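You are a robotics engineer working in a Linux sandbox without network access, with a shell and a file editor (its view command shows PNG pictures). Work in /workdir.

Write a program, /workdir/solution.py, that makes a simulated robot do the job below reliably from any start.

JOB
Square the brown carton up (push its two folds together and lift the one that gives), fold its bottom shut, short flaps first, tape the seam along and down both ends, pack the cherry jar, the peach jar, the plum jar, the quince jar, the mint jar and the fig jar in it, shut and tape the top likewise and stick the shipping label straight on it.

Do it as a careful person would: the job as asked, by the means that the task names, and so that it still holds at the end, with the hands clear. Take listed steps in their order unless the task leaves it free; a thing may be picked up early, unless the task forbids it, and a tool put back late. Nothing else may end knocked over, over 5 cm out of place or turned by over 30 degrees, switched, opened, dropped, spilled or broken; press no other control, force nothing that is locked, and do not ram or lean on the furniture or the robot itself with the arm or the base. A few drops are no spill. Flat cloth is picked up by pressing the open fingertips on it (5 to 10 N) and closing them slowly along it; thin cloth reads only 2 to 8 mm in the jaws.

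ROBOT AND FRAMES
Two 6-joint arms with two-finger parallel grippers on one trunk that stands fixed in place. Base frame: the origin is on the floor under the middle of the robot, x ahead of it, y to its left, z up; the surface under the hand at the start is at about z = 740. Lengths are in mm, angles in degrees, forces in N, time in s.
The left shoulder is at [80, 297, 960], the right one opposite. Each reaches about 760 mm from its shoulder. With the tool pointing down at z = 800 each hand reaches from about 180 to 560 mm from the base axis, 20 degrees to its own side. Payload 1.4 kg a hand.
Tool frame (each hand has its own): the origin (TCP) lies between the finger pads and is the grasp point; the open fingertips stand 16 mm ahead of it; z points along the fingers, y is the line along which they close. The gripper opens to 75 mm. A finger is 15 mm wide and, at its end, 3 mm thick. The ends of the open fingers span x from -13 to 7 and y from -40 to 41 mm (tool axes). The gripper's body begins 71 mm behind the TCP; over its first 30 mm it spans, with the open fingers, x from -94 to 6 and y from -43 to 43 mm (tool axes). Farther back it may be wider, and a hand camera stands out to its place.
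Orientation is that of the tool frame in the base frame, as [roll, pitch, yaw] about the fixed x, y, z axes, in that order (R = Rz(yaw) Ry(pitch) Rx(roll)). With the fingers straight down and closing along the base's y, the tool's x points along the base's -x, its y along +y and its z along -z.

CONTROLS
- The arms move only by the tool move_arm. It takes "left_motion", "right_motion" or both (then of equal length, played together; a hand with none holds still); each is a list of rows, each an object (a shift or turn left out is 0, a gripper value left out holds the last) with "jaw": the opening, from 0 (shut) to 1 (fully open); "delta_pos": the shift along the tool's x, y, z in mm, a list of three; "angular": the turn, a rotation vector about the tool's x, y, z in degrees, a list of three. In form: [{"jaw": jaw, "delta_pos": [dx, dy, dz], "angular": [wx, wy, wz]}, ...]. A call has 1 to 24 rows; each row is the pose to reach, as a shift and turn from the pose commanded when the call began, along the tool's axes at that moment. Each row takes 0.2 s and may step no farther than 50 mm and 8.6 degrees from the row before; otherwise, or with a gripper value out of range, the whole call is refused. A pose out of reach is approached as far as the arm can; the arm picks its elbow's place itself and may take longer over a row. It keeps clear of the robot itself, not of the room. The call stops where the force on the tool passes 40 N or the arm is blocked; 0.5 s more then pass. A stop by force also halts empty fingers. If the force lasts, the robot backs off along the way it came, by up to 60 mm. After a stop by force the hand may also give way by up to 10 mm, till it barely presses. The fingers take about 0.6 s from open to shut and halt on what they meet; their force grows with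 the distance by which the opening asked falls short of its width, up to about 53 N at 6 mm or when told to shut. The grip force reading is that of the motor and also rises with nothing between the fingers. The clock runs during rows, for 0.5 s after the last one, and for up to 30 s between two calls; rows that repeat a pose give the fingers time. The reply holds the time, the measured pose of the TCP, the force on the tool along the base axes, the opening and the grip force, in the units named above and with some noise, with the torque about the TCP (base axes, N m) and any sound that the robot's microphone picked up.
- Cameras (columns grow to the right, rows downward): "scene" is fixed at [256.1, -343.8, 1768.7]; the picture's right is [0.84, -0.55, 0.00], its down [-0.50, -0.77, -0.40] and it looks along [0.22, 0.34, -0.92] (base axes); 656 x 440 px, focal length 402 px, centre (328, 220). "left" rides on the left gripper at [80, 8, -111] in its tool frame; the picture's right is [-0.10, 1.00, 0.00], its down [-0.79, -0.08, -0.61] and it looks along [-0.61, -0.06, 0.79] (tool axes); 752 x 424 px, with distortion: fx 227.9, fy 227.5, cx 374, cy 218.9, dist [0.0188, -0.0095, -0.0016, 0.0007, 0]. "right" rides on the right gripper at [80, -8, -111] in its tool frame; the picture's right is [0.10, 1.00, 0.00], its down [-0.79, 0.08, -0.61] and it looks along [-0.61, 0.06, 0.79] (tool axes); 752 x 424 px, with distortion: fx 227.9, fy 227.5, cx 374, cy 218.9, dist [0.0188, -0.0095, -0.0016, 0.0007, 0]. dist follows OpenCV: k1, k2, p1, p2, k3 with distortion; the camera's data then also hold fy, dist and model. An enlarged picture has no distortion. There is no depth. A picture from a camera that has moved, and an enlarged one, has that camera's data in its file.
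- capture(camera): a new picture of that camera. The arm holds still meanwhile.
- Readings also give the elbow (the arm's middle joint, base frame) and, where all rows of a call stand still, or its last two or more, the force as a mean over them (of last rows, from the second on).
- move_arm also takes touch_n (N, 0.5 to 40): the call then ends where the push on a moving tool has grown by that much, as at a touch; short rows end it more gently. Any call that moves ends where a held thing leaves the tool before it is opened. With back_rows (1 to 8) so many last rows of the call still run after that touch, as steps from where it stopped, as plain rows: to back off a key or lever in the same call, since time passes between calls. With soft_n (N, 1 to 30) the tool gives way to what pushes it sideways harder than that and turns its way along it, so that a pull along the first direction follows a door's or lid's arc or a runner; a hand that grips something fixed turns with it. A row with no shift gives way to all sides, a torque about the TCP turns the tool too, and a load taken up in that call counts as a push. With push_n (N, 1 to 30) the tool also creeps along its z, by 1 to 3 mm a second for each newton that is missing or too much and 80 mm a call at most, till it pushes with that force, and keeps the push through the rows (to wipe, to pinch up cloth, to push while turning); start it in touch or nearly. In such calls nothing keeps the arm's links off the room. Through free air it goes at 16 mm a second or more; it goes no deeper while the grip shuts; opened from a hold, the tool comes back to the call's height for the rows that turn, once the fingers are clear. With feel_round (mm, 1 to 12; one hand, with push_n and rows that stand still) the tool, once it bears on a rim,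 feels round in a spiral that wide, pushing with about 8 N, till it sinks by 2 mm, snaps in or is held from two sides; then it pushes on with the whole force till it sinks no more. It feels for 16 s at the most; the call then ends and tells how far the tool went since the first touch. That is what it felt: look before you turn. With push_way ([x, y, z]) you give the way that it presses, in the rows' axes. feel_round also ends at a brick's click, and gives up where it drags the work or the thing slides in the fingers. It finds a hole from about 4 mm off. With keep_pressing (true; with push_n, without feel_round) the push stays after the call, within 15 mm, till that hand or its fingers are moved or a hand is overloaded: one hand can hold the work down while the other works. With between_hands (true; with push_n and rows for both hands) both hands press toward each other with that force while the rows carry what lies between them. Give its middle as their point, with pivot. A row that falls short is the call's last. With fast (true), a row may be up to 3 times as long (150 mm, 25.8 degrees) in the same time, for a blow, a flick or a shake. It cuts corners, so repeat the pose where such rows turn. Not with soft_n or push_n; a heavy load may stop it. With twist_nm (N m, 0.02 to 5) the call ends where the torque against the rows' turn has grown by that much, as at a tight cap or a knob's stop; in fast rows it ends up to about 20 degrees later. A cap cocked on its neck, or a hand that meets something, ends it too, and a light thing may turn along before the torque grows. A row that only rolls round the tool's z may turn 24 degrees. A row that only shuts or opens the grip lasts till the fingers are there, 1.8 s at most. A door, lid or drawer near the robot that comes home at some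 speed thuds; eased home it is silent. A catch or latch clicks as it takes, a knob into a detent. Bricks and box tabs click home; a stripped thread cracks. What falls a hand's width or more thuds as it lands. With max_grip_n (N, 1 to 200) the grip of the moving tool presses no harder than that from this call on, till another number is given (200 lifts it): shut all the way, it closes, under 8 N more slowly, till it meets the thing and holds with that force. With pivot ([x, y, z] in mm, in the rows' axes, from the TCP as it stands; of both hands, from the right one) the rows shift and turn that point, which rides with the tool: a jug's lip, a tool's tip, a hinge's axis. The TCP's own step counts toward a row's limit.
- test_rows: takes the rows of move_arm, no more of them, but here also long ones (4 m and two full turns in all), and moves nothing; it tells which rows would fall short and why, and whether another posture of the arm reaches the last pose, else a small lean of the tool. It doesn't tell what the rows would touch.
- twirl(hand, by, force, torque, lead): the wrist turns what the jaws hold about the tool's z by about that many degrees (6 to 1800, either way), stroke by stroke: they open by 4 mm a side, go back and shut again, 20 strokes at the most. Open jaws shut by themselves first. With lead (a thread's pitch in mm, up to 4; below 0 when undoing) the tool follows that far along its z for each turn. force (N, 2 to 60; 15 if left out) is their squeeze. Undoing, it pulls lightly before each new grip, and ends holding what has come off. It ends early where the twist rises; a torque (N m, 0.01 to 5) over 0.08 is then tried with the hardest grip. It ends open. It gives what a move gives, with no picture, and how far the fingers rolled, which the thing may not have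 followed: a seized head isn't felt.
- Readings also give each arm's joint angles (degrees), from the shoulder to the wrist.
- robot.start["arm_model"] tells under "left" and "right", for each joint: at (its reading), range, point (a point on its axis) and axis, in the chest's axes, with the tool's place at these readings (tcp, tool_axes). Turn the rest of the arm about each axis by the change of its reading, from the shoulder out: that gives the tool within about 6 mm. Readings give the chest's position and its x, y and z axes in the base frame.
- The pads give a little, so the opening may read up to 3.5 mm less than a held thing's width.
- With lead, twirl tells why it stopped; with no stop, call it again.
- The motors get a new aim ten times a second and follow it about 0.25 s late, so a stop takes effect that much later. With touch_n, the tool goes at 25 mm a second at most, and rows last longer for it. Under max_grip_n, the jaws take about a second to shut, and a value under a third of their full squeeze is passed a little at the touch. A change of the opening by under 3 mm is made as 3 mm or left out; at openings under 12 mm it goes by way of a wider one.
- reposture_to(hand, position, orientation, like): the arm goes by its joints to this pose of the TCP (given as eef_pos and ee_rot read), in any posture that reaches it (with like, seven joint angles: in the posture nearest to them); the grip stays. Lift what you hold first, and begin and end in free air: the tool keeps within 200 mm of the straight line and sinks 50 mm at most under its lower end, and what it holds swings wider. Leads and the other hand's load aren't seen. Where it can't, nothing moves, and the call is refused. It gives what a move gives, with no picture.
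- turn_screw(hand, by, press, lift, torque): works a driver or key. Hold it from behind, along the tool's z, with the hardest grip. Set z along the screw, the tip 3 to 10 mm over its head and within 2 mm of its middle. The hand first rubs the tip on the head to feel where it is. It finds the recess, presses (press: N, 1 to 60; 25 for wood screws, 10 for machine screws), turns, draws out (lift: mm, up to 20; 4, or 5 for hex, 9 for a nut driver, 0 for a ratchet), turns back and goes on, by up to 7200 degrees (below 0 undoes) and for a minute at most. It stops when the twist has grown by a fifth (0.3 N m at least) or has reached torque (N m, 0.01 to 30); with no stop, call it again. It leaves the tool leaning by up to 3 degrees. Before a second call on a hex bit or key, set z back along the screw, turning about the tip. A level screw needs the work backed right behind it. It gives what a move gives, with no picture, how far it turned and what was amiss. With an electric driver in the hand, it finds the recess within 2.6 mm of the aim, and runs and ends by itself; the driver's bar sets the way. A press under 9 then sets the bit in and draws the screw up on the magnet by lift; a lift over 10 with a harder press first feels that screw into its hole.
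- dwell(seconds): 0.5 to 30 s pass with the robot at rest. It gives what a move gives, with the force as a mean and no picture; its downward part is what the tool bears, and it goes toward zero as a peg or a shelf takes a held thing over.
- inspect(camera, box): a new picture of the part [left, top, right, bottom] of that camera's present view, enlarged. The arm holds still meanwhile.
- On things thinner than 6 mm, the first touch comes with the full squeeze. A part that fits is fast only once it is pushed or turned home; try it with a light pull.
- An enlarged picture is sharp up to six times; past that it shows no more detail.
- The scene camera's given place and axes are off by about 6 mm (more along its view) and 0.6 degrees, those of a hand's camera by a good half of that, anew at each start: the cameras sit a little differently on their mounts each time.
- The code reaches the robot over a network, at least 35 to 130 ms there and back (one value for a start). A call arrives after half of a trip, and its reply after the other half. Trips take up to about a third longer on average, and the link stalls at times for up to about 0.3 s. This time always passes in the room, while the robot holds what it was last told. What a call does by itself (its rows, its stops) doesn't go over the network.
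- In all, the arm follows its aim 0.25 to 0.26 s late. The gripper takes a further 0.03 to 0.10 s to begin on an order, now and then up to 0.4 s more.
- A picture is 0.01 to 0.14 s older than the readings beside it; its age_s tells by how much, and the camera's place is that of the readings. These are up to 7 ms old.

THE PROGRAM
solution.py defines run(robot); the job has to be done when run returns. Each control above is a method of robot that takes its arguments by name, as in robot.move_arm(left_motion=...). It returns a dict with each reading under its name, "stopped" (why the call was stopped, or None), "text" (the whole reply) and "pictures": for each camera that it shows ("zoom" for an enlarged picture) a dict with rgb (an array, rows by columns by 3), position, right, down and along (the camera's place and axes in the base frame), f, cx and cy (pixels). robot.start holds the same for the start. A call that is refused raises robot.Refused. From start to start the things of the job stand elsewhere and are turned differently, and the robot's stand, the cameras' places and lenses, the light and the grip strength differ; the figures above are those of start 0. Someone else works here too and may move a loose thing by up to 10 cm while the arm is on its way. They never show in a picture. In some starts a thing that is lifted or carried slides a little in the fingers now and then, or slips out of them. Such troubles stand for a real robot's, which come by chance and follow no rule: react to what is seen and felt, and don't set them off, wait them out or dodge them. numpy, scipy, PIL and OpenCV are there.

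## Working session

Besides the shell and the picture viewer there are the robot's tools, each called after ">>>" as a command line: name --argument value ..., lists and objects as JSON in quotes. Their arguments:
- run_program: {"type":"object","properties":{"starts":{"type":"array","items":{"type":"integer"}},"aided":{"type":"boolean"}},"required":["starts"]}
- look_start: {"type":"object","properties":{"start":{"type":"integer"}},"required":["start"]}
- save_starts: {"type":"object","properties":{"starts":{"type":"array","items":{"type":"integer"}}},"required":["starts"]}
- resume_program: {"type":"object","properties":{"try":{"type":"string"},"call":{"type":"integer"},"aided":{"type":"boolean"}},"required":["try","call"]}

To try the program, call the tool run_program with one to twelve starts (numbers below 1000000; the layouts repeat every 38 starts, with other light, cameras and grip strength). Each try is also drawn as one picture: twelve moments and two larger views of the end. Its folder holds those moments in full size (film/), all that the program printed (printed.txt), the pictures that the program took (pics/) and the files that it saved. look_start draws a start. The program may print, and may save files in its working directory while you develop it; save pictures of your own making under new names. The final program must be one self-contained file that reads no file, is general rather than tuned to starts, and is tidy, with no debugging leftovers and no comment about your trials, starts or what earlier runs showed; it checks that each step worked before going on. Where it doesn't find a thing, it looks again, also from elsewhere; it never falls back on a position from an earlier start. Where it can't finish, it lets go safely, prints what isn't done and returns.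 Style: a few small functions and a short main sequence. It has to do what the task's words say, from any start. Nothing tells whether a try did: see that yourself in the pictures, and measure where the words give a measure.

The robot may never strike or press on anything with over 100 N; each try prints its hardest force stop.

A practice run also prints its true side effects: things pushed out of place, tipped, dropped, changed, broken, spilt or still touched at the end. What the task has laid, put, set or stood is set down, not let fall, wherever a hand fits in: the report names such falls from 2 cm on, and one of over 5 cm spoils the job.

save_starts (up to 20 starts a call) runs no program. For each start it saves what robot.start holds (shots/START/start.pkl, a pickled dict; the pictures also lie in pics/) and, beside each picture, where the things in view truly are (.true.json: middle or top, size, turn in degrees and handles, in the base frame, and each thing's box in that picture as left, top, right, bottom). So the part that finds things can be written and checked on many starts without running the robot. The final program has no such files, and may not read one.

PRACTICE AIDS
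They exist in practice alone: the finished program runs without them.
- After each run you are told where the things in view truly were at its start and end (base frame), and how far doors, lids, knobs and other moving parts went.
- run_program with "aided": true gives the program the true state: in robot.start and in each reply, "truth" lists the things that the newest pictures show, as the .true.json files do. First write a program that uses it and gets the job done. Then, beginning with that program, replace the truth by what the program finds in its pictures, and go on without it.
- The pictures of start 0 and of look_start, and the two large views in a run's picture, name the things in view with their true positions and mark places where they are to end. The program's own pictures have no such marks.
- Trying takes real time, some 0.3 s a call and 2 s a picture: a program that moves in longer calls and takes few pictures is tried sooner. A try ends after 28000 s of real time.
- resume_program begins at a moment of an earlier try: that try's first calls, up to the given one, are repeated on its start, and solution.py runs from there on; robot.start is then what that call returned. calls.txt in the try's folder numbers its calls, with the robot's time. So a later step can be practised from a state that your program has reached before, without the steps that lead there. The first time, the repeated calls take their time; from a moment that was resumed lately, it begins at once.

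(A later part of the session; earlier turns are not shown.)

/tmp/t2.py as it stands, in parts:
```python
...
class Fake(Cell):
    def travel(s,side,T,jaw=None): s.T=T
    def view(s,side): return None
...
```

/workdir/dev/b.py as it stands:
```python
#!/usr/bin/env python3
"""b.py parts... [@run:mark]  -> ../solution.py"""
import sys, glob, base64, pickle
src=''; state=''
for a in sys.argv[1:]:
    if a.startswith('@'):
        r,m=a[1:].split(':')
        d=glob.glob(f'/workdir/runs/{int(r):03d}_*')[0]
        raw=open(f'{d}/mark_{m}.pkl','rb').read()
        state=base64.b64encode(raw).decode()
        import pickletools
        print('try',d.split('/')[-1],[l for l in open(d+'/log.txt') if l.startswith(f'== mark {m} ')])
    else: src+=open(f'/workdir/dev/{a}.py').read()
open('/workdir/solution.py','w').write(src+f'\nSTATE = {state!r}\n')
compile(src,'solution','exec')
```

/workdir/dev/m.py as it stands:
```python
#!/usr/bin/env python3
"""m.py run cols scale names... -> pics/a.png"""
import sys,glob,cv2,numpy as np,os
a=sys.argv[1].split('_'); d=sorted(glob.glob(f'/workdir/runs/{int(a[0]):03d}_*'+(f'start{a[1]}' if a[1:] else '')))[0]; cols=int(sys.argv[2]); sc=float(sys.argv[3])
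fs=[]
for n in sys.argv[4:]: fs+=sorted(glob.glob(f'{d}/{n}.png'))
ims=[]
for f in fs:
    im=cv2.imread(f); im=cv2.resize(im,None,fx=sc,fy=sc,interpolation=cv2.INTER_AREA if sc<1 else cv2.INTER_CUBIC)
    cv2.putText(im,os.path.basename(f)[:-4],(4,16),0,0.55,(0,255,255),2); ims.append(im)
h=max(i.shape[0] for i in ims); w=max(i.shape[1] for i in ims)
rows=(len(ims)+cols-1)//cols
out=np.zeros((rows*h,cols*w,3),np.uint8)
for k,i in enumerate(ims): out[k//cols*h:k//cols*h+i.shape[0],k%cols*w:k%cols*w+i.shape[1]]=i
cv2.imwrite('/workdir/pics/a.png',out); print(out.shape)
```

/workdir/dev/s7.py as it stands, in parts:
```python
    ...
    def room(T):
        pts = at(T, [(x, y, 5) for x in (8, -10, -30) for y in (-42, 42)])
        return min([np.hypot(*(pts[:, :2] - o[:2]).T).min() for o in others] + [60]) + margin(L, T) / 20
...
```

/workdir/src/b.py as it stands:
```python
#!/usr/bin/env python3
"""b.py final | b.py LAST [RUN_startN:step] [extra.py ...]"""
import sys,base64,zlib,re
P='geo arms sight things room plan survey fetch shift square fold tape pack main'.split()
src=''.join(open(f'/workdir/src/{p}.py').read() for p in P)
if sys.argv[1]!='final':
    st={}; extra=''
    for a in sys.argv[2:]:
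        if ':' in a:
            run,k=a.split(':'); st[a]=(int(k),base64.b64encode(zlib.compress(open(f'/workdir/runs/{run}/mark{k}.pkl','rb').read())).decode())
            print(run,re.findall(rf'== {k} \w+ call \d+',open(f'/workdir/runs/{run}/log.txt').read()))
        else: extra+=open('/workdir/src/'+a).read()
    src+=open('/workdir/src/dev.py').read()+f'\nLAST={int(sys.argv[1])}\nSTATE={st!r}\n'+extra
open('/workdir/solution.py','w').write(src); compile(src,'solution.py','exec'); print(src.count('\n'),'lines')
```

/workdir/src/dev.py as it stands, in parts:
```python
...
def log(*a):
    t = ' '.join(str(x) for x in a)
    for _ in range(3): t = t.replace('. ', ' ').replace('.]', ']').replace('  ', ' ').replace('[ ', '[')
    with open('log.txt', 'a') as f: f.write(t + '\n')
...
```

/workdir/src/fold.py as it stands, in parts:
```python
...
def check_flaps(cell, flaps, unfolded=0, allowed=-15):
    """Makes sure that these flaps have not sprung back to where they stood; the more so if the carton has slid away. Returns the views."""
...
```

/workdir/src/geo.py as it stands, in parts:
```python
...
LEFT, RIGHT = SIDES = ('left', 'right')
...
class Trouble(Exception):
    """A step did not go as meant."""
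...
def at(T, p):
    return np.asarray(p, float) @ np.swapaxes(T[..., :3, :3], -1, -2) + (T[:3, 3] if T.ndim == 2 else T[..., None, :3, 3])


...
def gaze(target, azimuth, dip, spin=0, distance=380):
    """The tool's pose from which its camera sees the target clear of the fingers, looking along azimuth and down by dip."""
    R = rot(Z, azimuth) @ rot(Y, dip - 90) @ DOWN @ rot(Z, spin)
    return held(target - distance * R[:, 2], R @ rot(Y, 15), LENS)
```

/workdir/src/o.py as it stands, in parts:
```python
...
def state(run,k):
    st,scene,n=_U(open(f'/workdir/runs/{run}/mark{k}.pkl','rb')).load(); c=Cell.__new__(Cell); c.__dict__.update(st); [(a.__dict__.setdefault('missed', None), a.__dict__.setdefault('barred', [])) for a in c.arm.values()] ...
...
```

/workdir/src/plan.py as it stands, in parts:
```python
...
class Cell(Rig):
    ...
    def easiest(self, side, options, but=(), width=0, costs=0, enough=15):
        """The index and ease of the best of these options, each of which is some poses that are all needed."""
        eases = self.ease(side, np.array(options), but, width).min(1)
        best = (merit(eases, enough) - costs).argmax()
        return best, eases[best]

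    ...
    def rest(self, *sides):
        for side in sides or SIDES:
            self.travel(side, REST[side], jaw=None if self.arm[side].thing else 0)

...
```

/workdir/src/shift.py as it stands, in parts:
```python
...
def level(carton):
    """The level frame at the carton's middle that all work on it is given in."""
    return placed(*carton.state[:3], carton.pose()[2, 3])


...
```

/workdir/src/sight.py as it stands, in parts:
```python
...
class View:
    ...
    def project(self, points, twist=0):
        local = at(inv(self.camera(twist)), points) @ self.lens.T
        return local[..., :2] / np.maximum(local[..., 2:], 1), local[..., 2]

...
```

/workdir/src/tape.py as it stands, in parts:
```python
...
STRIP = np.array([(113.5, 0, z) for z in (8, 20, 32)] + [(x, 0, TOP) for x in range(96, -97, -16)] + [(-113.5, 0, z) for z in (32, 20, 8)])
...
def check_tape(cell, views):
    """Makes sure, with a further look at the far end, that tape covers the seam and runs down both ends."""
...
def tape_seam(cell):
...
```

```bash
cd /workdir/src; cat plan.py; grep -n "def check_flaps" -A32 fold.py; grep -n "def see_carton" -B2 -A40 *.py | grep -v "^final" | head -80
```

```text
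# ---------------------------------------------------------------- keeping clear

def hand_points(width):
    """Points on the skin of a hand with its jaws this wide open, in tool axes: 24 on the fingers, then the rest."""
    finger = np.vstack([np.linspace(FINGER[k], FINGER[k + 4], 3) for k in (1, 3, 5, 7)]) + (0, width / 2, 0)
    return np.vstack([finger, finger * (1, -1, 1), grid((-94, -60, -27, 7), (-44, 0, 44), (-68, -90)), grid((-75, -13), (-32, 32), (-125, -160, -195)), CAMERA])


def limb(side, T, width, load=np.zeros((0, 3))):
    """Hand, load, forearm and the motor that stands out from the wrist as balls: their centres and radii."""
    hand, q = at(T, np.vstack([hand_points(width), load])), joints(side, T)
    (s, c), (up, back) = sincos(-SIGN[side] * q[..., :1]), sincos(q[..., 1:4].sum(-1, keepdims=True))
    motor = at(T, [WRIST]) + 62 * np.stack([-back * c, -back * s, up], -1)
    return np.concatenate([hand, forearm(side, q), motor], -2), np.r_[np.zeros(hand.shape[-2]), 70, [42] * 5, 32]


def apart(one, other):
    """The gap between two limbs."""
    return (norm(one[0][..., None, :] - other[0][..., None, :, :], axis=-1) - one[1][:, None] - other[1]).min((-1, -2))


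def merit(ease, enough):
    """Ease counts for nothing past enough, and much where it is scant."""
    return np.minimum(ease, enough) + 8 * np.minimum(ease - 4, 0)


def frames(spots, z=TABLE):
    """The poses of these rows of x, y and yaw."""
    return moves_about(np.zeros(3), spots * (1, 1, 0) + z * Z, spots * Z)


def mirrored(side, target, azimuth, dip, spin, distance):
    """A gaze that is given for the left hand, for either hand."""
    k = SIGN[side]
    return gaze(vec(*target) * (1, k, 1), k * azimuth, dip, k * spin, distance)


REST = {side: mirrored(side, (440, 20, 790), -55, 40, 15, 520) for side in SIDES}
OTHER = {LEFT: RIGHT, RIGHT: LEFT}


class Cell(Rig):
    """The robot in its room."""

    def __init__(self, robot):
        super().__init__(robot)
        self.room = Room()

    def view(self, side):
        return View(self.arm[side], self.arm[OTHER[side]], self.call('capture', camera=side)['pictures'][side])

    def load(self, side, thing, grip):
        """Notes that the hand holds the thing, with the tool at grip in the thing's frame. What is held far from its weight may droop."""
        arm = self.arm[side]
        arm.thing, arm.grip, arm.load = thing, grip, at(inv(grip), thing.outline())
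        arm.weight, arm.centre = thing.weight, at(inv(grip), thing.centre)
        if arm.centre[0] < -60:
            arm.load = np.vstack([arm.load, arm.load @ rot(Y, 22).T])
        self.room.lifted.append(thing)

    def release(self, side, place, opening):
        """Lets go of what the hand holds, which now stands at this x, y and yaw."""
        arm = self.arm[side]
        arm.thing.state = vec(*place)
        self.room.lifted.remove(arm.thing)
        arm.unload()
        self.grip(side, opening)

    def ease(self, side, poses, but=(), width=0):
        """About how many degrees or double millimetres the arm has to spare at each pose, before its limits, the table, a thing or a pose that it failed to reach."""
        (centres, radii), marks = limb(side, poses, width), [0 * Z, WRIST, LENS]
        barred = [norm(at(poses, marks) - at(T, marks), axis=-1).max(-1) / 3 - 12 for T in self.arm[side].barred]
        return np.min([margin(side, poses), self.room.clearance(centres, but, radii) / 2, (centres[..., 24:, 2].min(-1) - TABLE + 6) / 2, *barred], 0)

    def easiest(self, side, options, but=(), width=0, costs=0, enough=15):
        """The index and ease of the best of these options, each of which is some poses that are all needed."""
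        eases = self.ease(side, np.array(options), but, width).min(1)
        best = (merit(eases, enough) - costs).argmax()
        return best, eases[best]

    def freedom(self, side, poses, width):
        """How far the arm and its load keep from the table, the things and the other arm at each pose."""
        other = self.arm[OTHER[side]]
        centres, radii = own = limb(side, poses, width, self.arm[side].load)
        gaps = self.room.clearance(centres, (), radii), centres[..., 2].min(-1) - TABLE, apart(own, limb(other.side, other.goal, other.jaw, other.load)) - 25
        return np.min(gaps, 0)

    def travel(self, side, T, jaw=None):
        """Takes the hand to T through free air."""
        A, width = self.goal(side), max(self.arm[side].jaw, jaw or 0)
        if norm(gap(A, T)) < 0.1 and jaw in (None, self.arm[side].jaw):
            return
        if margin(side, T) < -6:
            raise Trouble(f'the {side} hand cannot reach its work')
        exits, entries = [[[]] + [[B] for B in (raised(E, 40), raised(E, 90), raised(E, 160), E @ pose((0, 0, -70)), pose((0, 110 * SIGN[side], 30)) @ E,
                                                sweep(side, E, REST[side], 2)[0]) if margin(side, B) > 3] for E in (A, T)]

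        def rated(stops):
            path = np.array([P for a, b in zip([A] + stops, stops + [T]) for P in sweep(side, a, b)])
            room = np.minimum(self.freedom(side, path, width), 6 * margin(side, path) + 10)
            return (np.maximum(28 - room, 0) ** 2).sum() / 20 + len(path), room, path

        ways = [rated([])]
        if ways[0][1].min() < 28:
            ways += [rated(first + middle + last) for first in exits for last in entries for middle in ([], [REST[side]])]
        _, room, path = min(ways, key=lambda way: way[0])
        if room.min() < min(0, room[0], room[-1]) - 3:
            raise Trouble(f'the {side} hand has no free way')
        self.go(side, *path, jaw=jaw, push=(0, 0, 0), step=45)
        if norm(self.arm[side].force()) > 14:
            self.settle(side)
            self.go(side, T)

    def rest(self, *sides):
        for side in sides or SIDES:
            self.travel(side, REST[side], jaw=None if self.arm[side].thing else 0)

    def look(self, side, target, distance=330, skew=0, slope=70):
        """A view of the target, as near to this skew from the arm's own direction and to this slope as the arm can."""
        azimuth = bearing(target - SHOULDER[side]) + skew
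        ways = grid((-30, 0, 30), (70, 60, 50, 40), (-40, 0, 40), (0, 80))
        options = [[gaze(target, azimuth + aside, dip, spin, distance + more)] for aside, dip, spin, more in ways]
        self.travel(side, options[self.easiest(side, options, costs=np.abs(ways - (0, slope, 0, 0)) @ (0.02, 0.2, 0.02, 0.05))[0]][0])
        return self.view(side)

    def look_round(self, side, spot, distance):
        """Views of a spot on the table from three sides."""
        return [self.look(side, vec(*spot[:2], TABLE + 30), distance, skew, 50) for skew in (-50, 0, 50)]

    def best_place(self, spots, z, needs, body, but, feet, costs=0, width=0, enough=18):
        """Of these places for a thing, the one at which the hands' needs (side, pose in the thing's frame) and its body fit best, and how well."""
        places, pairs, needs = frames(spots, z), [T for side, T in needs if side == BOTH], [need for need in needs if need[0] != BOTH]
        scores = np.min([margin(side, places @ T) for side, T in needs] + [self.room.vacant(at(places, feet)).min(1) / 2], 0)
        costs = costs + 0 * scores
        rank = merit(scores, enough) - costs
        best = (-np.inf, None, None)
        for part in np.array_split(np.argsort(-rank), len(rank) // 200 + 1):
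            if rank[part[0]] <= best[0]:
                break
            F = places[part]
            eases = np.min([scores[part], self.room.clearance(at(F, body), but) / 2, *[self.ease(side, F @ T, but, width) for side, T in needs],
                            *[(apart(limb(LEFT, F @ A, 0), limb(RIGHT, F @ B, 0)) - 35) / 2 for A, B in pairs]], 0)
            merits = merit(eases, enough) - costs[part]
            best = max(best, (merits.max(), spots[part[merits.argmax()]], eases[merits.argmax()]), key=lambda entry: entry[0])
        return best[1:]
74:def check_flaps(cell, flaps, unfolded=0, allowed=-15):
75-    """Makes sure that these flaps have not sprung back to where they stood; the more so if the carton has slid away. Returns the views."""
76-    carton, before = cell.room.carton, cell.room.carton.state[:2].copy()
77-    views = see_carton(cell)
78-    if likelier(views, carton, flaps, unfolded) + norm(carton.state[:2] - before) > allowed:
79-        carton.state[4:8][list(flaps)] = unfolded
80-        raise Trouble('the flaps do not stay down')
81-    return views
82-
83-
84-def fold_shorts(cell, F, bend):
85-    face_flaps(cell, F, on_short, SHORTS)
86-    fold(cell, F, on_short, SHORTS, bend)
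87-    leave_flaps(cell, F, on_short, SHORTS, bend)
88-
89-
90-def fold_bottom_shorts(cell):
91-    """They are pressed far into the empty carton, so that they stay down by themselves."""
92-    fold_shorts(cell, bring(cell, SHORT_NEEDS), 149)
93-    check_flaps(cell, (1, 3))
94-
95-
96-def face_longs(cell):
97-    """Brings the carton, if that can be, to where it can also be taped, and the hands to its long flaps. Returns its level frame."""
98-    bring(cell, LONG_NEEDS + TAPE_NEEDS, TAPE_BODY, 4, -np.inf)
99-    F = bring(cell, LONG_NEEDS, enough=0)
100-    face_flaps(cell, F, on_long, LONGS)
101-    return F
102-
103-
104-def fold_bottom_longs(cell):
105-    """If they jam, the short flaps have risen into their way, and are pressed in again."""
106-    carton = cell.room.carton
survey.py-91-
survey.py-92-
survey.py:93:def see_carton(cell):
survey.py-94-    """Takes the hands to rest and finds the carton anew from there, else from nearer. Returns the views."""
survey.py-95-    carton = cell.room.carton
survey.py-96-    cell.rest()
survey.py-97-    views = [cell.view(side) for side in SIDES]
survey.py-98-    for side in (*SIDES, None):
survey.py-99-        if find_form(views, carton, side != LEFT):
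survey.py-100-            carton.else_forms = []
survey.py-101-            return views
survey.py-102-        if side:
survey.py-103-            views.append(cell.look(side, carton.pose()[:3, 3], 400))
survey.py-104-            cell.rest(side)
survey.py-105-    raise Trouble('the carton was not found')
survey.py-106-
survey.py-107-
survey.py-108-def confirm(cell):
survey.py-109-    """Makes sure, just before the hands close in, that the carton has not been moved."""
survey.py-110-    carton, before = cell.room.carton, cell.room.carton.state
survey.py-111-    seen = refind([cell.view(side) for side in SIDES], carton)
survey.py-112-    change = carton.state - before
survey.py-113-    if seen and (norm(change[:2]) > 12 or abs(change[2]) > 5):
survey.py-114-        raise Trouble('the carton was moved')
survey.py-115-    carton.state = before
```

```bash
cd /workdir/src; ls -t /tmp/t*.py | head -4; cat $(ls -t /tmp/t*.py | head -1); grep -n "def level" -A8 *.py | grep -v final; grep -n "def gaze" -A10 *.py; cat dry.py | head -80
```

```text
/tmp/t3.py
/tmp/t2.py
/tmp/t1.py
/tmp/t9.py
from o import *
np.set_printoptions(precision=0)
ways=grid((120,135,150),(30,45),(-90,-45,0,45,90,135,180),(200,280)); E=[]
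for d in sorted(glob.glob('/workdir/runs/1[01][289]_start*/mark12.pkl')):
    run=d.split('/')[3]
    if run.startswith('118'): continue
    for k in (7,12):
        c=state(run,k); F=level(c.room.carton); far=at(F,STRIP[1])
        E.append(c.ease(RIGHT,np.array([gaze(far,c.room.carton.state[2]+a,dip,sp,di) for a,dip,sp,di in ways])))
E=np.array(E)
for j in np.argsort(-np.percentile(E,10,axis=0))[:14]: print(ways[j],np.percentile(E[:,j],(0,10,50)))
print(np.sort(E.max(1))[:10])
c=state('109_start34',7); run='109_start34'
fs=sorted(glob.glob(f'/workdir/runs/{run}/pics/*t.png'),key=lambda f:int(f.split('/')[-1].split('_')[0])); nm=[f.split('/')[-1][:-4] for f in fs]; n=[int(a.split('_')[0]) for a in nm]
p=[nm[k+1:k+3] for k in range(1,len(fs)-2) if n[k]-n[k-1]>=25 and n[k]>230 and 'right' in nm[k] and 'right' in nm[k-1] and 'left' in nm[k+1]][0]
ims=[]
for q in p:
    v=mkview(c,run,q); im=bgr(v)
    for u in v.project(at(level(c.room.carton),(STRIP[:,None]+np.outer((0,-56,56),Y)).reshape(-1,3)))[0]: cv2.circle(im,tuple(u.round().astype(int).tolist()),0,(0,255,0),-1)
    ims.append(im[20:240,260:500])
mont(ims,2,2.5)
shift.py:11:def level(carton):
shift.py-12-    """The level frame at the carton's middle that all work on it is given in."""
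shift.py-13-    return placed(*carton.state[:3], carton.pose()[2, 3])
shift.py-14-
shift.py-15-
shift.py-16-def shell(carton):
shift.py-17-    """Points on the carton in its level frame, and on the ground that it needs to turn on."""
shift.py-18-    points = skin(*carton.bounds()) @ carton.axes.T
shift.py-19-    return np.vstack([points, disc(0, 0, points[:, 2].min(), min(norm(points[:, :2], axis=1).max(), 135))])
geo.py:194:def gaze(target, azimuth, dip, spin=0, distance=380):
geo.py-195-    """The tool's pose from which its camera sees the target clear of the fingers, looking along azimuth and down by dip."""
geo.py-196-    R = rot(Z, azimuth) @ rot(Y, dip - 90) @ DOWN @ rot(Z, spin)
geo.py-197-    return held(target - distance * R[:, 2], R @ rot(Y, 15), LENS)
"""dry.py [seed] [starts]: plans the whole job without the simulator"""
import sys,traceback,collections
from o import *
import o
from multiprocessing import Pool
def one(a):
    run,seed=a; rng=np.random.default_rng(seed); c=state(run,1); r=c.room; r.kept=[]; r.carton.else_forms=[]
    for j in r.jars: j.__dict__.setdefault('moves',0)
    low=collections.defaultdict(lambda:99); notes=[]; n=[0]
    def move(self,paths,step=30,jaw=None,push=None,hold=0,**k):
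        for s,w in (jaw or {}).items(): self.arm[s].jaw=w; self.arm[s].width=max(w,3)
        for s,p in paths.items():
            if self.arm[s].thing: self.arm[s].width=self.arm[s].thing.width
            p=[p] if isinstance(p,np.ndarray) else list(p); m=margin(s,np.array(p)).min(); who=[f.name for f in traceback.extract_stack() if f.filename=='sol' and f.name not in('go','press','lift','grip','both','roll','travel','touch_down')][-1]
            low[who+s[0]]=min(low[who+s[0]],m); self.arm[s].goal=p[-1]; self.arm[s].push=np.zeros(3)
    Rig.move=move; Rig.call=lambda *a,**k:None; Arm.true=lambda s:s.goal; Arm.force=lambda s:np.zeros(3); Arm.felt=0; Cell.view=lambda *a:None
    Rig.touch_down=lambda self,s,T,*h:(self.go(s,T),0)[1]
    def grip(self,s,w,**k):
        self.arm[s].jaw=w; f=sys._getframe(1).f_locals; return f['thing'].width if 'thing' in f else 3
    Rig.grip=grip
    def see(cell):
        cell.rest(); ca=r.carton; ca.else_forms=[]
        if n[0]: ca.state=ca.state+np.r_[rng.normal(size=3)*(6,6,2),np.zeros(9)]; n[0]=0
    o.see_carton=see; o.confirm=o.locate=o.check_flap_held=lambda *a:None; o.check_gun=lambda c:True; o.label_skew=lambda *a:0; o.refind=lambda *a:1; o.check_flaps=lambda c,*a:see(c)
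    if not hasattr(o,'_r'): o._r=o.roll; o._p=o.plan_shift
    o.roll=lambda *a,**k:(o._r(*a,**k),True)[1]
    def ps(*a,**k):
        x=o._p(*a,**k); n[0]=1; notes.append(f'{step.__name__[:1]}{STEPS.index(step)}{x[0].__name__[0] if x[0] else 0}{x[3]:.0f}'[1:]); return x
    o.plan_shift=ps; t=time.time()
    for step in STEPS[1:]:
        try:
            step(c)
            if step.__name__=='square_up': r.carton.state[4]=-12
        except Trouble as e: notes.append(f'FAIL {step.__name__}: {e} '+'<'.join(f.name for f in traceback.extract_tb(sys.exc_info()[2])[:0:-1])); break
    pickle.dump({k:v for k,v in c.__dict__.items()},open(f'/tmp/dry{run[9:]}.pkl','wb'))
    return f"{run[9:]:>3} {time.time()-t:.0f}s "+' '.join(notes)+' | '+' '.join(f'{k}:{v:.0f}' for k,v in low.items() if v<2)
if __name__=='__main__':
    runs={}
    for f in sorted(glob.glob('/workdir/runs/0[6-9]*/mark1.pkl')+glob.glob('/workdir/runs/[1-9]*/mark1.pkl')):
        run=f.split('/')[3]; runs[int(run[9:])%38]=run
    seed=int(sys.argv[1]); pick=[int(a) for a in sys.argv[2:]] or sorted(runs)
    with Pool(2) as p:
        for line in p.imap(one,[(runs[s],seed+s) for s in pick]): print(line,flush=True)
```

```bash
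cd /workdir/src; cat fetch.py
```

```text
# ---------------------------------------------------------------- picking up and putting down

def locate(cell, side, thing):
    """Finds a thing anew from where the hand is, else from elsewhere."""
    for distance in (None, 330, 420):
        view = cell.look(side, vec(*thing.state[:2], TABLE + 40), distance) if distance else cell.view(side)
        if cell.room.renew([view], thing):
            return
    raise Trouble(f'the {thing.name} was not found')


def seek_jar(cell, side, jar):
    """Finds a jar that may have been moved or knocked over."""
    views = cell.look_round(side, jar.state, 290)
    spot, score = cell.room.likeliest_lid(views, jar.state[:2] + spread((200, 200), (3, 3)), [jar])
    if score > 0.45:
        jar.state, jar.lying = vec(*spot, 0), False
    elif cell.room.find_fallen(views, jar, 200, 90):
        jar.state, jar.moves = max(jar.state, jar.state + 180 * Z, key=lambda state: lid_end(views, state)), 0
    else:
        raise Trouble('a jar was not found')


def seek_gun(cell, side, gun):
    """Finds the gun, which may have fallen and rolled off."""
    with suppress(Trouble):
        return locate(cell, side, gun)
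    found = spotted_gun([cell.look(side, vec(x, y, TABLE + 40), 400) for x, y in ((280, -560), (520, -560), (520, -200), (280, -200))])
    if not found:
        raise Trouble('the tape gun was not found')
    gun.state = found.state


def take(cell, side, thing, choose):
    """Picks a thing up with the grip that choose gives for its present place. Returns the tool's pose in the thing's frame."""
    arm = cell.arm[side]
    arm.missed = thing
    for _ in range(4):
        T = choose()
        cell.travel(side, raised(T, 70), jaw=thing.opening)
        grip = inv(thing.pose()) @ T
        locate(cell, side, thing)
        if norm(gap(cell.goal(side), raised(thing.pose() @ grip, 70))[:3]) < 12:
            T = thing.pose() @ grip
            cell.go(side, raised(T, 40), T, step=14, hold=1)
            grip = grip @ nudged(np.eye(4), gap(np.eye(4), inv(T) @ arm.true()) * (1, 0, 1, 0, 1, 0))
            if abs(cell.grip(side, 0) - thing.width) > 6:
                raise Trouble(f'the {thing.name} is not in the fingers')
            cell.load(side, thing, grip)
            arm.missed = None
            cell.go(side, raised(T, 12), step=8)
            return grip
    raise Trouble(f'the {thing.name} does not keep still')


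def check_gun(cell):
    """Finds out how the gun has shifted in the fingers. Returns whether it could be seen."""
    arm, view = cell.arm[RIGHT], cell.view(RIGHT)
    gun, states = HeldGun(arm.true(), arm.grip), spread((20, 0, 0, 36), (2, 1, 1, 2))
    borne, shown = contrast([view], gun, np.array([gun.pose(state) for state in states]) @ inv(gun.pose()), (2, 4))
    gun.state = states[(borne / (shown + 20)).argmax()]
    change, _, support = refine(view, gun, np.diag(np.r_[5, 3, 2, 6, np.zeros(48)] ** 2), reaches=(14, 10, 6, 4, 3, 2, 2))
    if support > 0.4:
        cell.room.lifted.remove(arm.thing)
        cell.load(RIGHT, arm.thing, inv(gun.pose(gun.state + change[:4])) @ gun.tool)
    return support > 0.4


def put(cell, side, place):
    """Sets what the hand holds down at this x, y and yaw."""
    arm = cell.arm[side]
    cell.travel(side, raised(arm.thing.pose(place) @ arm.grip, 70))
    if arm.thing is cell.room.gun and arm.grip[0, 0] > 0:
        check_gun(cell)
    T = arm.thing.pose(place) @ arm.grip
    if isinstance(arm.thing, Jar) and cell.touch_down(side, T, (62, 56, 50)) > 56:
        cell.room.kept.append(solid((0, 0, 0), (0, 0, LID), 0, placed(*place)))
        raise Trouble('something stands where the jar is to go')
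    cell.go(side, raised(T, 12), step=10)
    cell.go(side, raised(T, -1), step=5, hold=1)
    cell.release(side, place, arm.thing.opening)
    cell.go(side, raised(T, 70), step=18)


def follow_jars(cell, side):
    """Looks whether the jars on the table are still where they are thought to be."""
    jars = [jar for jar in cell.room.jars if jar not in cell.room.lifted]
    if jars:
        views = cell.look_round(side, np.mean([jar.state for jar in jars], 0), 380)
        for jar in jars:
            cell.room.renew(views, jar, True)


def jar_grips(side, spot, leans):
    azimuth = bearing(spot[:2] - SHOULDER[side][:2])
    ways = [(lean, yaw) for lean in leans for yaw in (range(-105, 106, 15) if lean <= 0 else (-25, 0, 25))]
    return [pose((*spot[:2], TABLE + 55 - abs(lean) / 8), rot(Z, azimuth + yaw) @ rot(Y, -lean) @ DOWN) for lean, yaw in ways], np.array(ways)


# Grips across a lying jar; with the first three it can be stood up.
ACROSS = np.array([pose((-3, 0, 44), rot(Z, 180 * (lean < 0)) @ rot(Y, -lean) @ DOWN) for lean in (55, -45, 45, 90, -90, 70, -70, 110, -110, 130, -130)])


def jar_grip(cell, side, jar, leans=(0, 15, 30, 40, 50, 57, 64, -15, -30)):
    """The best grip on a jar, upright if that can be, and its ease."""
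    grips, ways = jar_grips(side, jar.state, leans)
    grips, costs = (jar.pose() @ ACROSS, 6 * (np.arange(len(ACROSS)) > 2)) if jar.lying else (grips, np.abs(ways) @ (0.1, 0.01))
    best, ease = cell.easiest(side, [[T, raised(T, 70)] for T in grips], [jar], 68, costs, 9)
    return grips[best], ease


def astray(spots, spare=0):
    """How far jars at these spots are from the store left of the work, where the left hand can take them from above."""
    reach = norm(spots[..., :2] - SHOULDER[LEFT][:2], axis=-1)
    return np.maximum(315 + 2 * spare - spots[..., 1], 0) / 3 + np.maximum(reach + spare - 445, 0)


def store_jar(cell, side):
    """Stands the jar in this hand in the store, or as far toward it as the hand can. One that this grip cannot stand up is laid where the next grip can."""
    jar, grip = cell.arm[side].thing, cell.arm[side].grip
    jar.lying &= grip[2, 2] > -0.48
    L = inv(placed(0, 0, 0)) @ jar.pose((0, 0, 0))
    needs = [(side, raised(L @ T, h)) for T in [grip] + [ACROSS[int(grip[1, 1] < 0)]] * int(jar.lying) for h in (0, 70)]
    spots = grid(np.arange(240, 640, 15), np.arange(-100, 600 if side == LEFT else 140, 15), range(-90, 91, 15))
    spots[:, 2] -= bearing(grip[:3, 1]) - 90
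    spots[:, 2] += bearing((spots - SHOULDER[side]).T)
    costs = astray(spots, 15) / 8 - np.minimum(spots[:, 1], 540) / 150 - spots[:, 0] / 300
    place, ease = cell.best_place(spots, TABLE, needs, at(L, np.vstack([disc(0, 0, 30, 27), np.outer((5, 30, 56), Z)])), [jar], disc(0, 0, 0, 25), costs, 68, 9)
    put(cell, side, place if ease > 2 or margin(side, jar.pose() @ grip) < 0 else jar.state)
    jar.moves += 1


def move_jar(cell, jars):
    """Stores the handiest of these jars."""
    eases = {(side, jar): min(jar_grip(cell, side, jar)[1], 7) - 5 * (side == RIGHT) - 3 * jar.moves + astray(jar.state) / 500 for side in SIDES for jar in jars}
    side, jar = max(eases, key=eases.get)
    cell.rest(OTHER[side])
    take(cell, side, jar, lambda: jar_grip(cell, side, jar)[0])
    store_jar(cell, side)


def clear_jars(cell):
    """Stores the jars that lie, stand in the way of the work or stand too far off to be packed."""
    while strays := [jar for jar in cell.room.jars if jar.moves < 3 and (jar.lying or astray(jar.state) > 0 or jar_grip(cell, LEFT, jar, (0,))[1] < 1)]:
        move_jar(cell, strays)


# The gun is moved with the hand's camera toward its butt, but can only be worked with the camera toward its roller.
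CARRY_GRIPS = [pose((-120 + 0.9 * lean, -27, 23), rot(Y, -lean) @ DOWN) for lean in (30, 20, 10, 0)]
WORK_GRIP, *SPARE_GRIPS = [pose((x, -27, 25), rot(Y, -lean) @ DOWN @ rot(Z, 180)) for x, lean in ((-75.5, 21), (-75, 0), (-80, -20), (-95, -38))]


def gun_grip(cell, grips, *places):
    """The one of these grips that best suits where the gun lies and these other places, and its ease."""
    options = [[raised(G @ grip, h) for G in (cell.room.gun.pose(), *places) for h in (0, 70)] for grip in grips]
    best, ease = cell.easiest(RIGHT, options, [cell.room.gun], 55, np.arange(len(grips)) / 2, 8)
    return options[best][0], ease


def take_gun(cell, grips, *places):
    return take(cell, RIGHT, cell.room.gun, lambda: gun_grip(cell, grips, *places)[0])


def shove_gun(cell):
    """Pushes the gun off from the robot by its roll."""
    gun = cell.room.gun
    way = [gun.pose() @ held((x, 4, z), rot(Z, 90) @ DOWN) for x, z in ((-68, 90), (-68, 25), (-5, 25), (-25, 25), (-25, 90))]
    cell.travel(RIGHT, way[0], jaw=0)
    cell.go(RIGHT, *way[1:], step=10)
    gun.state[:2] = at(gun.pose(), 45 * X)[:2]
    locate(cell, RIGHT, gun)


def gun_park(cell, grips):
    """A place for the gun off to the right that suits these grips and the working grip."""
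    gun, spots = cell.room.gun, grid(np.arange(200, 620, 15), np.arange(-660, -150, 15), range(-180, 180, 10))
    costs = np.maximum(at(frames(spots), gun.outline())[..., 1].max(1) + 400, 0) / 15
    needs = [(RIGHT, raised(grip, h)) for grip in grips + [WORK_GRIP] for h in (0, 70)]
    return cell.best_place(spots, TABLE, needs, gun.outline(), [gun], disc(0, 0, 0, 60), costs, 55, 12)[0]


def park_gun(cell):
    """Lays the gun out of the way, turned so that it can be taken for work."""
    room, grips = cell.room, CARRY_GRIPS
    if gun_grip(cell, [WORK_GRIP] + SPARE_GRIPS)[1] > max(gun_grip(cell, grips)[1], 0):
        grips = [WORK_GRIP] + SPARE_GRIPS
    elif margin(RIGHT, room.gun.pose() @ grips[-1]) < 0 and room.gun.state[0] < 420:
        shove_gun(cell)
    grip = take_gun(cell, grips)
    room.gun_park = gun_park(cell, [grip, way_home(cell)[1]])
    put(cell, RIGHT, room.gun_park)
    cell.rest(RIGHT)


def keep_parked(cell):
    """Parks the gun anew if a fall has left it elsewhere."""
    off = cell.room.gun.state - cell.room.gun_park
    if norm(off[:2]) > 50 or abs(wrapped(off[2])) > 20 or gun_grip(cell, [WORK_GRIP])[1] < 0:
        park_gun(cell)


def way_home(cell):
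    """Where the gun was, or as near there as the hand gets, and a grip that suits that place."""
    places = cell.room.gun_home.state + np.outer((0, 12, 24, 32), X)
    spares = margin(RIGHT, frames(places)[:, None] @ np.array(CARRY_GRIPS))
    best = np.minimum(spares.max(1), 2).argmax()
    return places[best], CARRY_GRIPS[np.minimum(spares[best], 8).argmax()]


def return_gun(cell):
    place = way_home(cell)[0]
    if gun_grip(cell, CARRY_GRIPS, placed(*place))[1] < -3:
        keep_parked(cell)
    take_gun(cell, CARRY_GRIPS, placed(*place))
    put(cell, RIGHT, place)
    cell.rest()
```

```bash
cd /workdir/src; ./e <<'E'
fn('tape.py','check_tape','''def check_tape(cell, views):
    """Makes sure, with a further look at the far end, that tape covers the seam and runs down both ends."""
    carton, F = cell.room.carton, level(cell.room.carton)
    options = [[gaze(at(F, STRIP[1]), carton.state[2] + 120, dip, -45, 200)] for dip in (45, 30)]
    best, ease = cell.easiest(RIGHT, options, enough=8)
    if ease > 2:
        with suppress(Trouble):
            cell.travel(RIGHT, options[best][0])
            views.append(cell.view(RIGHT))
        cell.rest(RIGHT)
    if (tape_shown(views, F) < 0.06).any():
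        carton.state[[4, 6]] = 88
        raise Trouble('the tape has a gap')
''')
E
cat >> w.py <<'E'
_ts = tape_shown
def tape_shown(views, F):
    r = _ts(views, F); log('   strip', len(views), (100 * r).round()); D.strips = getattr(D, 'strips', 0) + 1
    for k, v in enumerate(views):
        im = np.clip(v.rgb[:, :, ::-1], 0, 255).astype(np.uint8).copy()
        for u in v.project(at(F, (STRIP[:, None] + np.outer((0, -56, 56), Y)).reshape(-1, 3)))[0]: cv2.circle(im, tuple(np.clip(u, -9, 2000).round().astype(int).tolist()), 0, (0, 255, 0), -1)
        cv2.imwrite(f'strip{D.strips}_{k}.png', im)
    return r
E
cat > x20.py <<'E'
RIPS = 1
def stick_label(cell):
    if not getattr(D, 'again', 0):
        D.again = 1; check_tape(cell, check_flaps(cell, (0, 2), 52, 45)); cell.room.carton.state[[4, 6]] = 88
    tape_seam(cell)
E
./b.py 12 112_start50:12 w.py x20.py; cat l2.sh
```

```text
112_start50 ['== 12 stick_label call 717']
2392 lines
#!/bin/bash
# brief: only troubles, shifts with low ease, tape and gun lines
for d in /workdir/runs/$1*; do echo "#### $(basename $d)"; grep -vE "^ put|^ at .*ease (1[0-9]|[7-9])|likelier.* -[0-9]+$|^ c \[|\] s[0-9]+ est|heard: snap|${2:-^$}" $d/log.txt | sed -E 's/^== ([0-9]+) [a-z_]+ call ([0-9]+).*/=\1@\2/; s/ out of reach, approached as far as the arm can//; s/(bbf|fbf|lbf|rbf|rtf|ftf|btf|ltf):(-?0|90|1|-1)( |$)//g' | awk '/^=/{printf "%s ",$0; next} /^TROUBLE/{n++} n>2 && !/^TROUBLE|^FAILED/{if(!k)next} {print}' | cut -c1-${3:-200}; done
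```

>>> resume_program --try "112_start50" --call 717 --aided true

```text
start 50: the program ran to its end; ended at 1781 s after 126 calls; force stops 0; side effects: none; picture: runs/120_start50/film.png
truly, at the start (base frame, mm): cherry jar middle [492.0, 340.0, 770.0], turned 35.0 degrees; brown carton inside top [359.0, 161.0, 818.0], turned -117.0 degrees; peach jar middle [247.0, 313.0, 770.0], turned 61.0 degrees; plum jar middle [250.0, 207.0, 770.0], turned -72.0 degrees; quince jar middle [406.0, 483.0, 770.0], turned 177.0 degrees; mint jar middle [540.0, 485.0, 770.0], turned -125.0 degrees; fig jar middle [352.0, 370.0, 770.0], turned 63.0 degrees; shipping label middle [389.0, -437.0, 815.0], turned -109.0 degrees; brown carton back bottom flap middle [252.0, 47.0, 751.0], turned to 0.0 degrees (shut 90.0, open 0.0); brown carton back wall middle [327.0, 9.0, 751.0], turned to 178.0 degrees (shut 90.0, open 0.0); brown carton back top flap middle [401.0, -29.0, 751.0], turned to 0.0 degrees (shut 90.0, open 0.0); brown carton front bottom flap middle [320.0, 181.0, 742.0], turned to 0.0 degrees (shut 90.0, open 0.0); brown carton left bottom flap middle [339.0, 210.0, 748.0], turned to 0.0 degrees (shut 90.0, open 0.0); brown carton left wall middle [410.0, 174.0, 748.0], turned to 2.0 degrees (shut 90.0, open 0.0); brown carton front top flap middle [469.0, 105.0, 742.0], turned to 0.0 degrees (shut 90.0, open 0.0); brown carton left top flap middle [482.0, 138.0, 748.0], turned to 0.0 degrees (shut 90.0, open 0.0)
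truly, at the end (base frame, mm): brown carton middle [523.0, 62.0, 787.0], turned -34.0 degrees; shipping label middle [389.0, -437.0, 815.0], turned -109.0 degrees; brown carton left top flap middle [423.0, 39.0, 829.0], turned to 89.9 degrees (shut 90.0, open 0.0); brown carton left wall middle [390.0, 59.0, 787.0], turned to 87.4 degrees (shut 90.0, open 0.0); brown carton back top flap middle [464.0, -37.0, 833.0], turned to 90.2 degrees (shut 90.0, open 0.0); brown carton back wall middle [443.0, -69.0, 787.0], turned to 92.6 degrees (shut 90.0, open 0.0); brown carton front top flap middle [502.0, 31.0, 833.0], turned to 90.2 degrees (shut 90.0, open 0.0); label feeder middle [413.0, -445.0, 777.0], turned -109.0 degrees; brown carton right top flap middle [544.0, -45.0, 829.0], turned to 89.9 degrees (shut 90.0, open 0.0); brown carton right wall middle [576.0, -65.0, 787.0], turned to 87.4 degrees (shut 90.0, open 0.0)
truly, parts that move: brown carton back bottom flap turns from 90 (shut) to 0 (open) degrees: 0 at the start, 0 to 0 on the way, 0 at the end; brown carton back wall turns from 90 (shut) to 0 (open) degrees: 178 at the start, 92.6 to 178 on the way, 92.6 at the end; brown carton back top flap turns from 90 (shut) to 0 (open) degrees: 0 at the start, 0 to 90.3 on the way, 90.2 at the end; brown carton front bottom flap turns from 90 (shut) to 0 (open) degrees: 0 at the start, 0 to 0 on the way, 0 at the end; brown carton left bottom flap turns from 90 (shut) to 0 (open) degrees: 0 at the start, 0 to 0 on the way, 0 at the end; brown carton left wall turns from 90 (shut) to 0 (open) degrees: 2 at the start, 2 to 87.4 on the way, 87.4 at the end; brown carton front top flap turns from 90 (shut) to 0 (open) degrees: 0 at the start, 0 to 90.3 on the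 way, 90.2 at the end; brown carton left top flap turns from 90 (shut) to 0 (open) degrees: 0 at the start, 0 to 90 on the way, 89.9 at the end
```

```bash
cd /workdir/runs/120_start50; cut -c1-330 log.txt; ls; cd /workdir/src; cat m.py
```

```text
== 12 stick_label call 717 t 0
 likelier (0, 2) 52 -159
 strip 3 [8 2 2 20 20 23 22 22 22 22 23 23 22 23 22 22 21 21 21]
TROUBLE 1 the tape has a gap check_tape:1985 < stick_label:2391
 [722] | l [279 231 1066] off [-1 2 -2] P[-2 2 3] w0.0 | r [279 -231 1067] off [0 -3 -1] P[-2 -1 1] w0.0
 [723] tr1 est [476 -5 -34 93 88 90 88 90] sup [0.9] true [483 -3 787] az -33 up 1.00 btf:90 bw:93 ftf:90 ltf:90 lw:87 rtf:90 rw:87
 at [472 -6 -35] ease 8
TROUBLE 2 the carton was moved confirm:1162 < press_seam:1919 < tape_seam:1994 < stick_label:2392
 [746] | l [429 23 895] off [-2 1 -3] P[1 -0 1] w64.1 | r [532 -163 1097] off [-2 3 1] P[1 1 1] w21.8
 [747] tr2 est [460 6 -35 100 88 90 81 93] sup [0.77, 0.84, 0.79] true [483 -3 787] az -33 up 1.00 btf:90 bw:93 ftf:90 ltf:90 lw:87 rtf:90 rw:87
 put tape gun r [551 -531 38] -> [551 -531 38] w 21.8
 gun in hand [-2.8 -2.1 -1.2 4.9] 1.0 rest pitch -2.5 [-120 -30 21]
 at [477 -4 -35] ease 8
 gun in hand [9.9 -1.6 0.8 -9.2] 0.86 rest pitch 7.6 [-133 -19 42]
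 [787] heard: rip
 [788] heard: snap, rip, rip
 [791] heard: rip
 [797] heard: rip, rip, rip, rip
 [806] heard: rip
TROUBLE 3 the tape does not stick to the end tape_end:1942 < draw_tape:1957 < draw_tape:2346 < tape_seam:2000 < stick_label:2392
 [808] | l [449 96 839] off [4 1 -6] P[-0 1 -14] w0.0 | r [364 69 781] off [1 -5 1] P[-1 -0 -1] w21.8
 [809] tr3 est [477 -4 -35 94 88 90 81 93] sup [0.93, 0.84, 0.0] true [483 -3 787] az -33 up 1.00 btf:90 bw:93 ftf:90 ltf:90 lw:87 rtf:90 rw:87
 put tape gun r [550 -524 46] -> [550 -524 46] w 21.8
 [815] heard: snap
 gun in hand [-0.9 0.2 0.9 3.1] 1.0 rest pitch 3.5 [-123 -26 41]
TROUBLE 4 the right hand cannot reach its work travel:997 < take:1205 < take_gun:1326 < park_gun:1354 < keep_parked:1364 < tape_seam:1990 < stick_label:2392
 [827] | l [279 230 1067] off [-0 1 -1] P[-1 1 0] w0.0 | r [280 -228 1069] off [0 1 1] P[2 2 -2] w0.0
 [828] tr4 est [475 -8 -34 94 88 90 81 93] sup [0.84, 0.0, 0.93] true [483 -3 787] az -33 up 1.00 btf:90 bw:93 ftf:90 ltf:90 lw:87 rtf:90 rw:87
TROUBLE 5 the right hand cannot reach its work travel:997 < take:1205 < take_gun:1326 < park_gun:1354 < keep_parked:1364 < tape_seam:1990 < stick_label:2392
 [841] | l [280 230 1068] off [0 1 -1] P[-1 1 3] w0.0 | r [277 -227 1068] off [-3 2 -0] P[-0 0 -0] w0.0
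 [842] tr5 est [475 -6 -34 94 88 90 81 93] sup [0.0, 0.92, 0.91] true [483 -3 787] az -33 up 1.00 btf:90 bw:93 ftf:90 ltf:90 lw:87 rtf:90 rw:87
FAILED AssertionError() 
 [842] | l [280 230 1068] off [0 1 -1] P[-1 1 3] w0.0 | r [277 -227 1068] off [-3 2 -0] P[-0 0 -0] w0.0
 [843] fail est [475 -6 -34 94 88 90 81 93] sup [0.0, 0.92, 0.91] true [483 -3 787] az -33 up 1.00 btf:90 bw:93 ftf:90 ltf:90 lw:87 rtf:90 rw:87
calls.txt
fail.jpg
film
film.png
log.txt
mark12.pkl
mark99.pkl
pics
printed.txt
refind.pkl
solution.py
strip1_0.png
strip1_1.png
strip1_2.png
tr1.jpg
tr2.jpg
tr3.jpg
tr4.jpg
tr5.jpg
v1_0.jpg
v1_1.jpg
v1_2.jpg
v2_0.jpg
v2_1.jpg
v2_2.jpg
v2_3.jpg
v3_0.jpg
v3_1.jpg
v3_2.jpg
v3_3.jpg
v4_0.jpg
v4_1.jpg
v4_2.jpg
v4_3.jpg
v5_0.jpg
v5_1.jpg
v5_2.jpg
v5_3.jpg
#!/usr/bin/env python3
"""m.py cols scale run/name ... (globs) -> pics/a.png"""
import sys,glob,cv2,numpy as np
fs=[f for a in sys.argv[3:] for f in sorted(glob.glob('/workdir/runs/'+a+('' if '.' in a else '.jpg')))]; c=int(sys.argv[1]); s=float(sys.argv[2]); ims=[]
for f in fs:
    i=cv2.imread(f); h,w=int(440*s),int(700*s); k=min(h/i.shape[0],w/i.shape[1]); i=cv2.resize(i,None,fx=k,fy=k,interpolation=cv2.INTER_AREA)[:h,:w]
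    o=np.zeros((h,w,3),np.uint8); o[:i.shape[0],:i.shape[1]]=i; cv2.putText(o,f[14:-4].replace('start',''),(3,13),0,.45,(0,255,255),1); ims.append(o)
while len(ims)%c: ims.append(ims[0]*0)
cv2.imwrite('/workdir/pics/a.png',np.vstack([np.hstack(ims[i:i+c]) for i in range(0,len(ims),c)]))
```

```bash
cd /workdir/runs/120_start50; python3 -c "
import cv2,numpy as np
a=[cv2.imread(f'strip1_{k}.png') for k in range(3)]
top=np.hstack([cv2.resize(i[20:260,250:500],None,fx=3,fy=3,interpolation=cv2.INTER_CUBIC) for i in a[:2]])
b=cv2.resize(a[2],None,fx=1500/752,fy=1500/752,interpolation=cv2.INTER_CUBIC)
cv2.imwrite('/workdir/pics/a.png',np.vstack([top,b]))"
```

```text
(no output)
```

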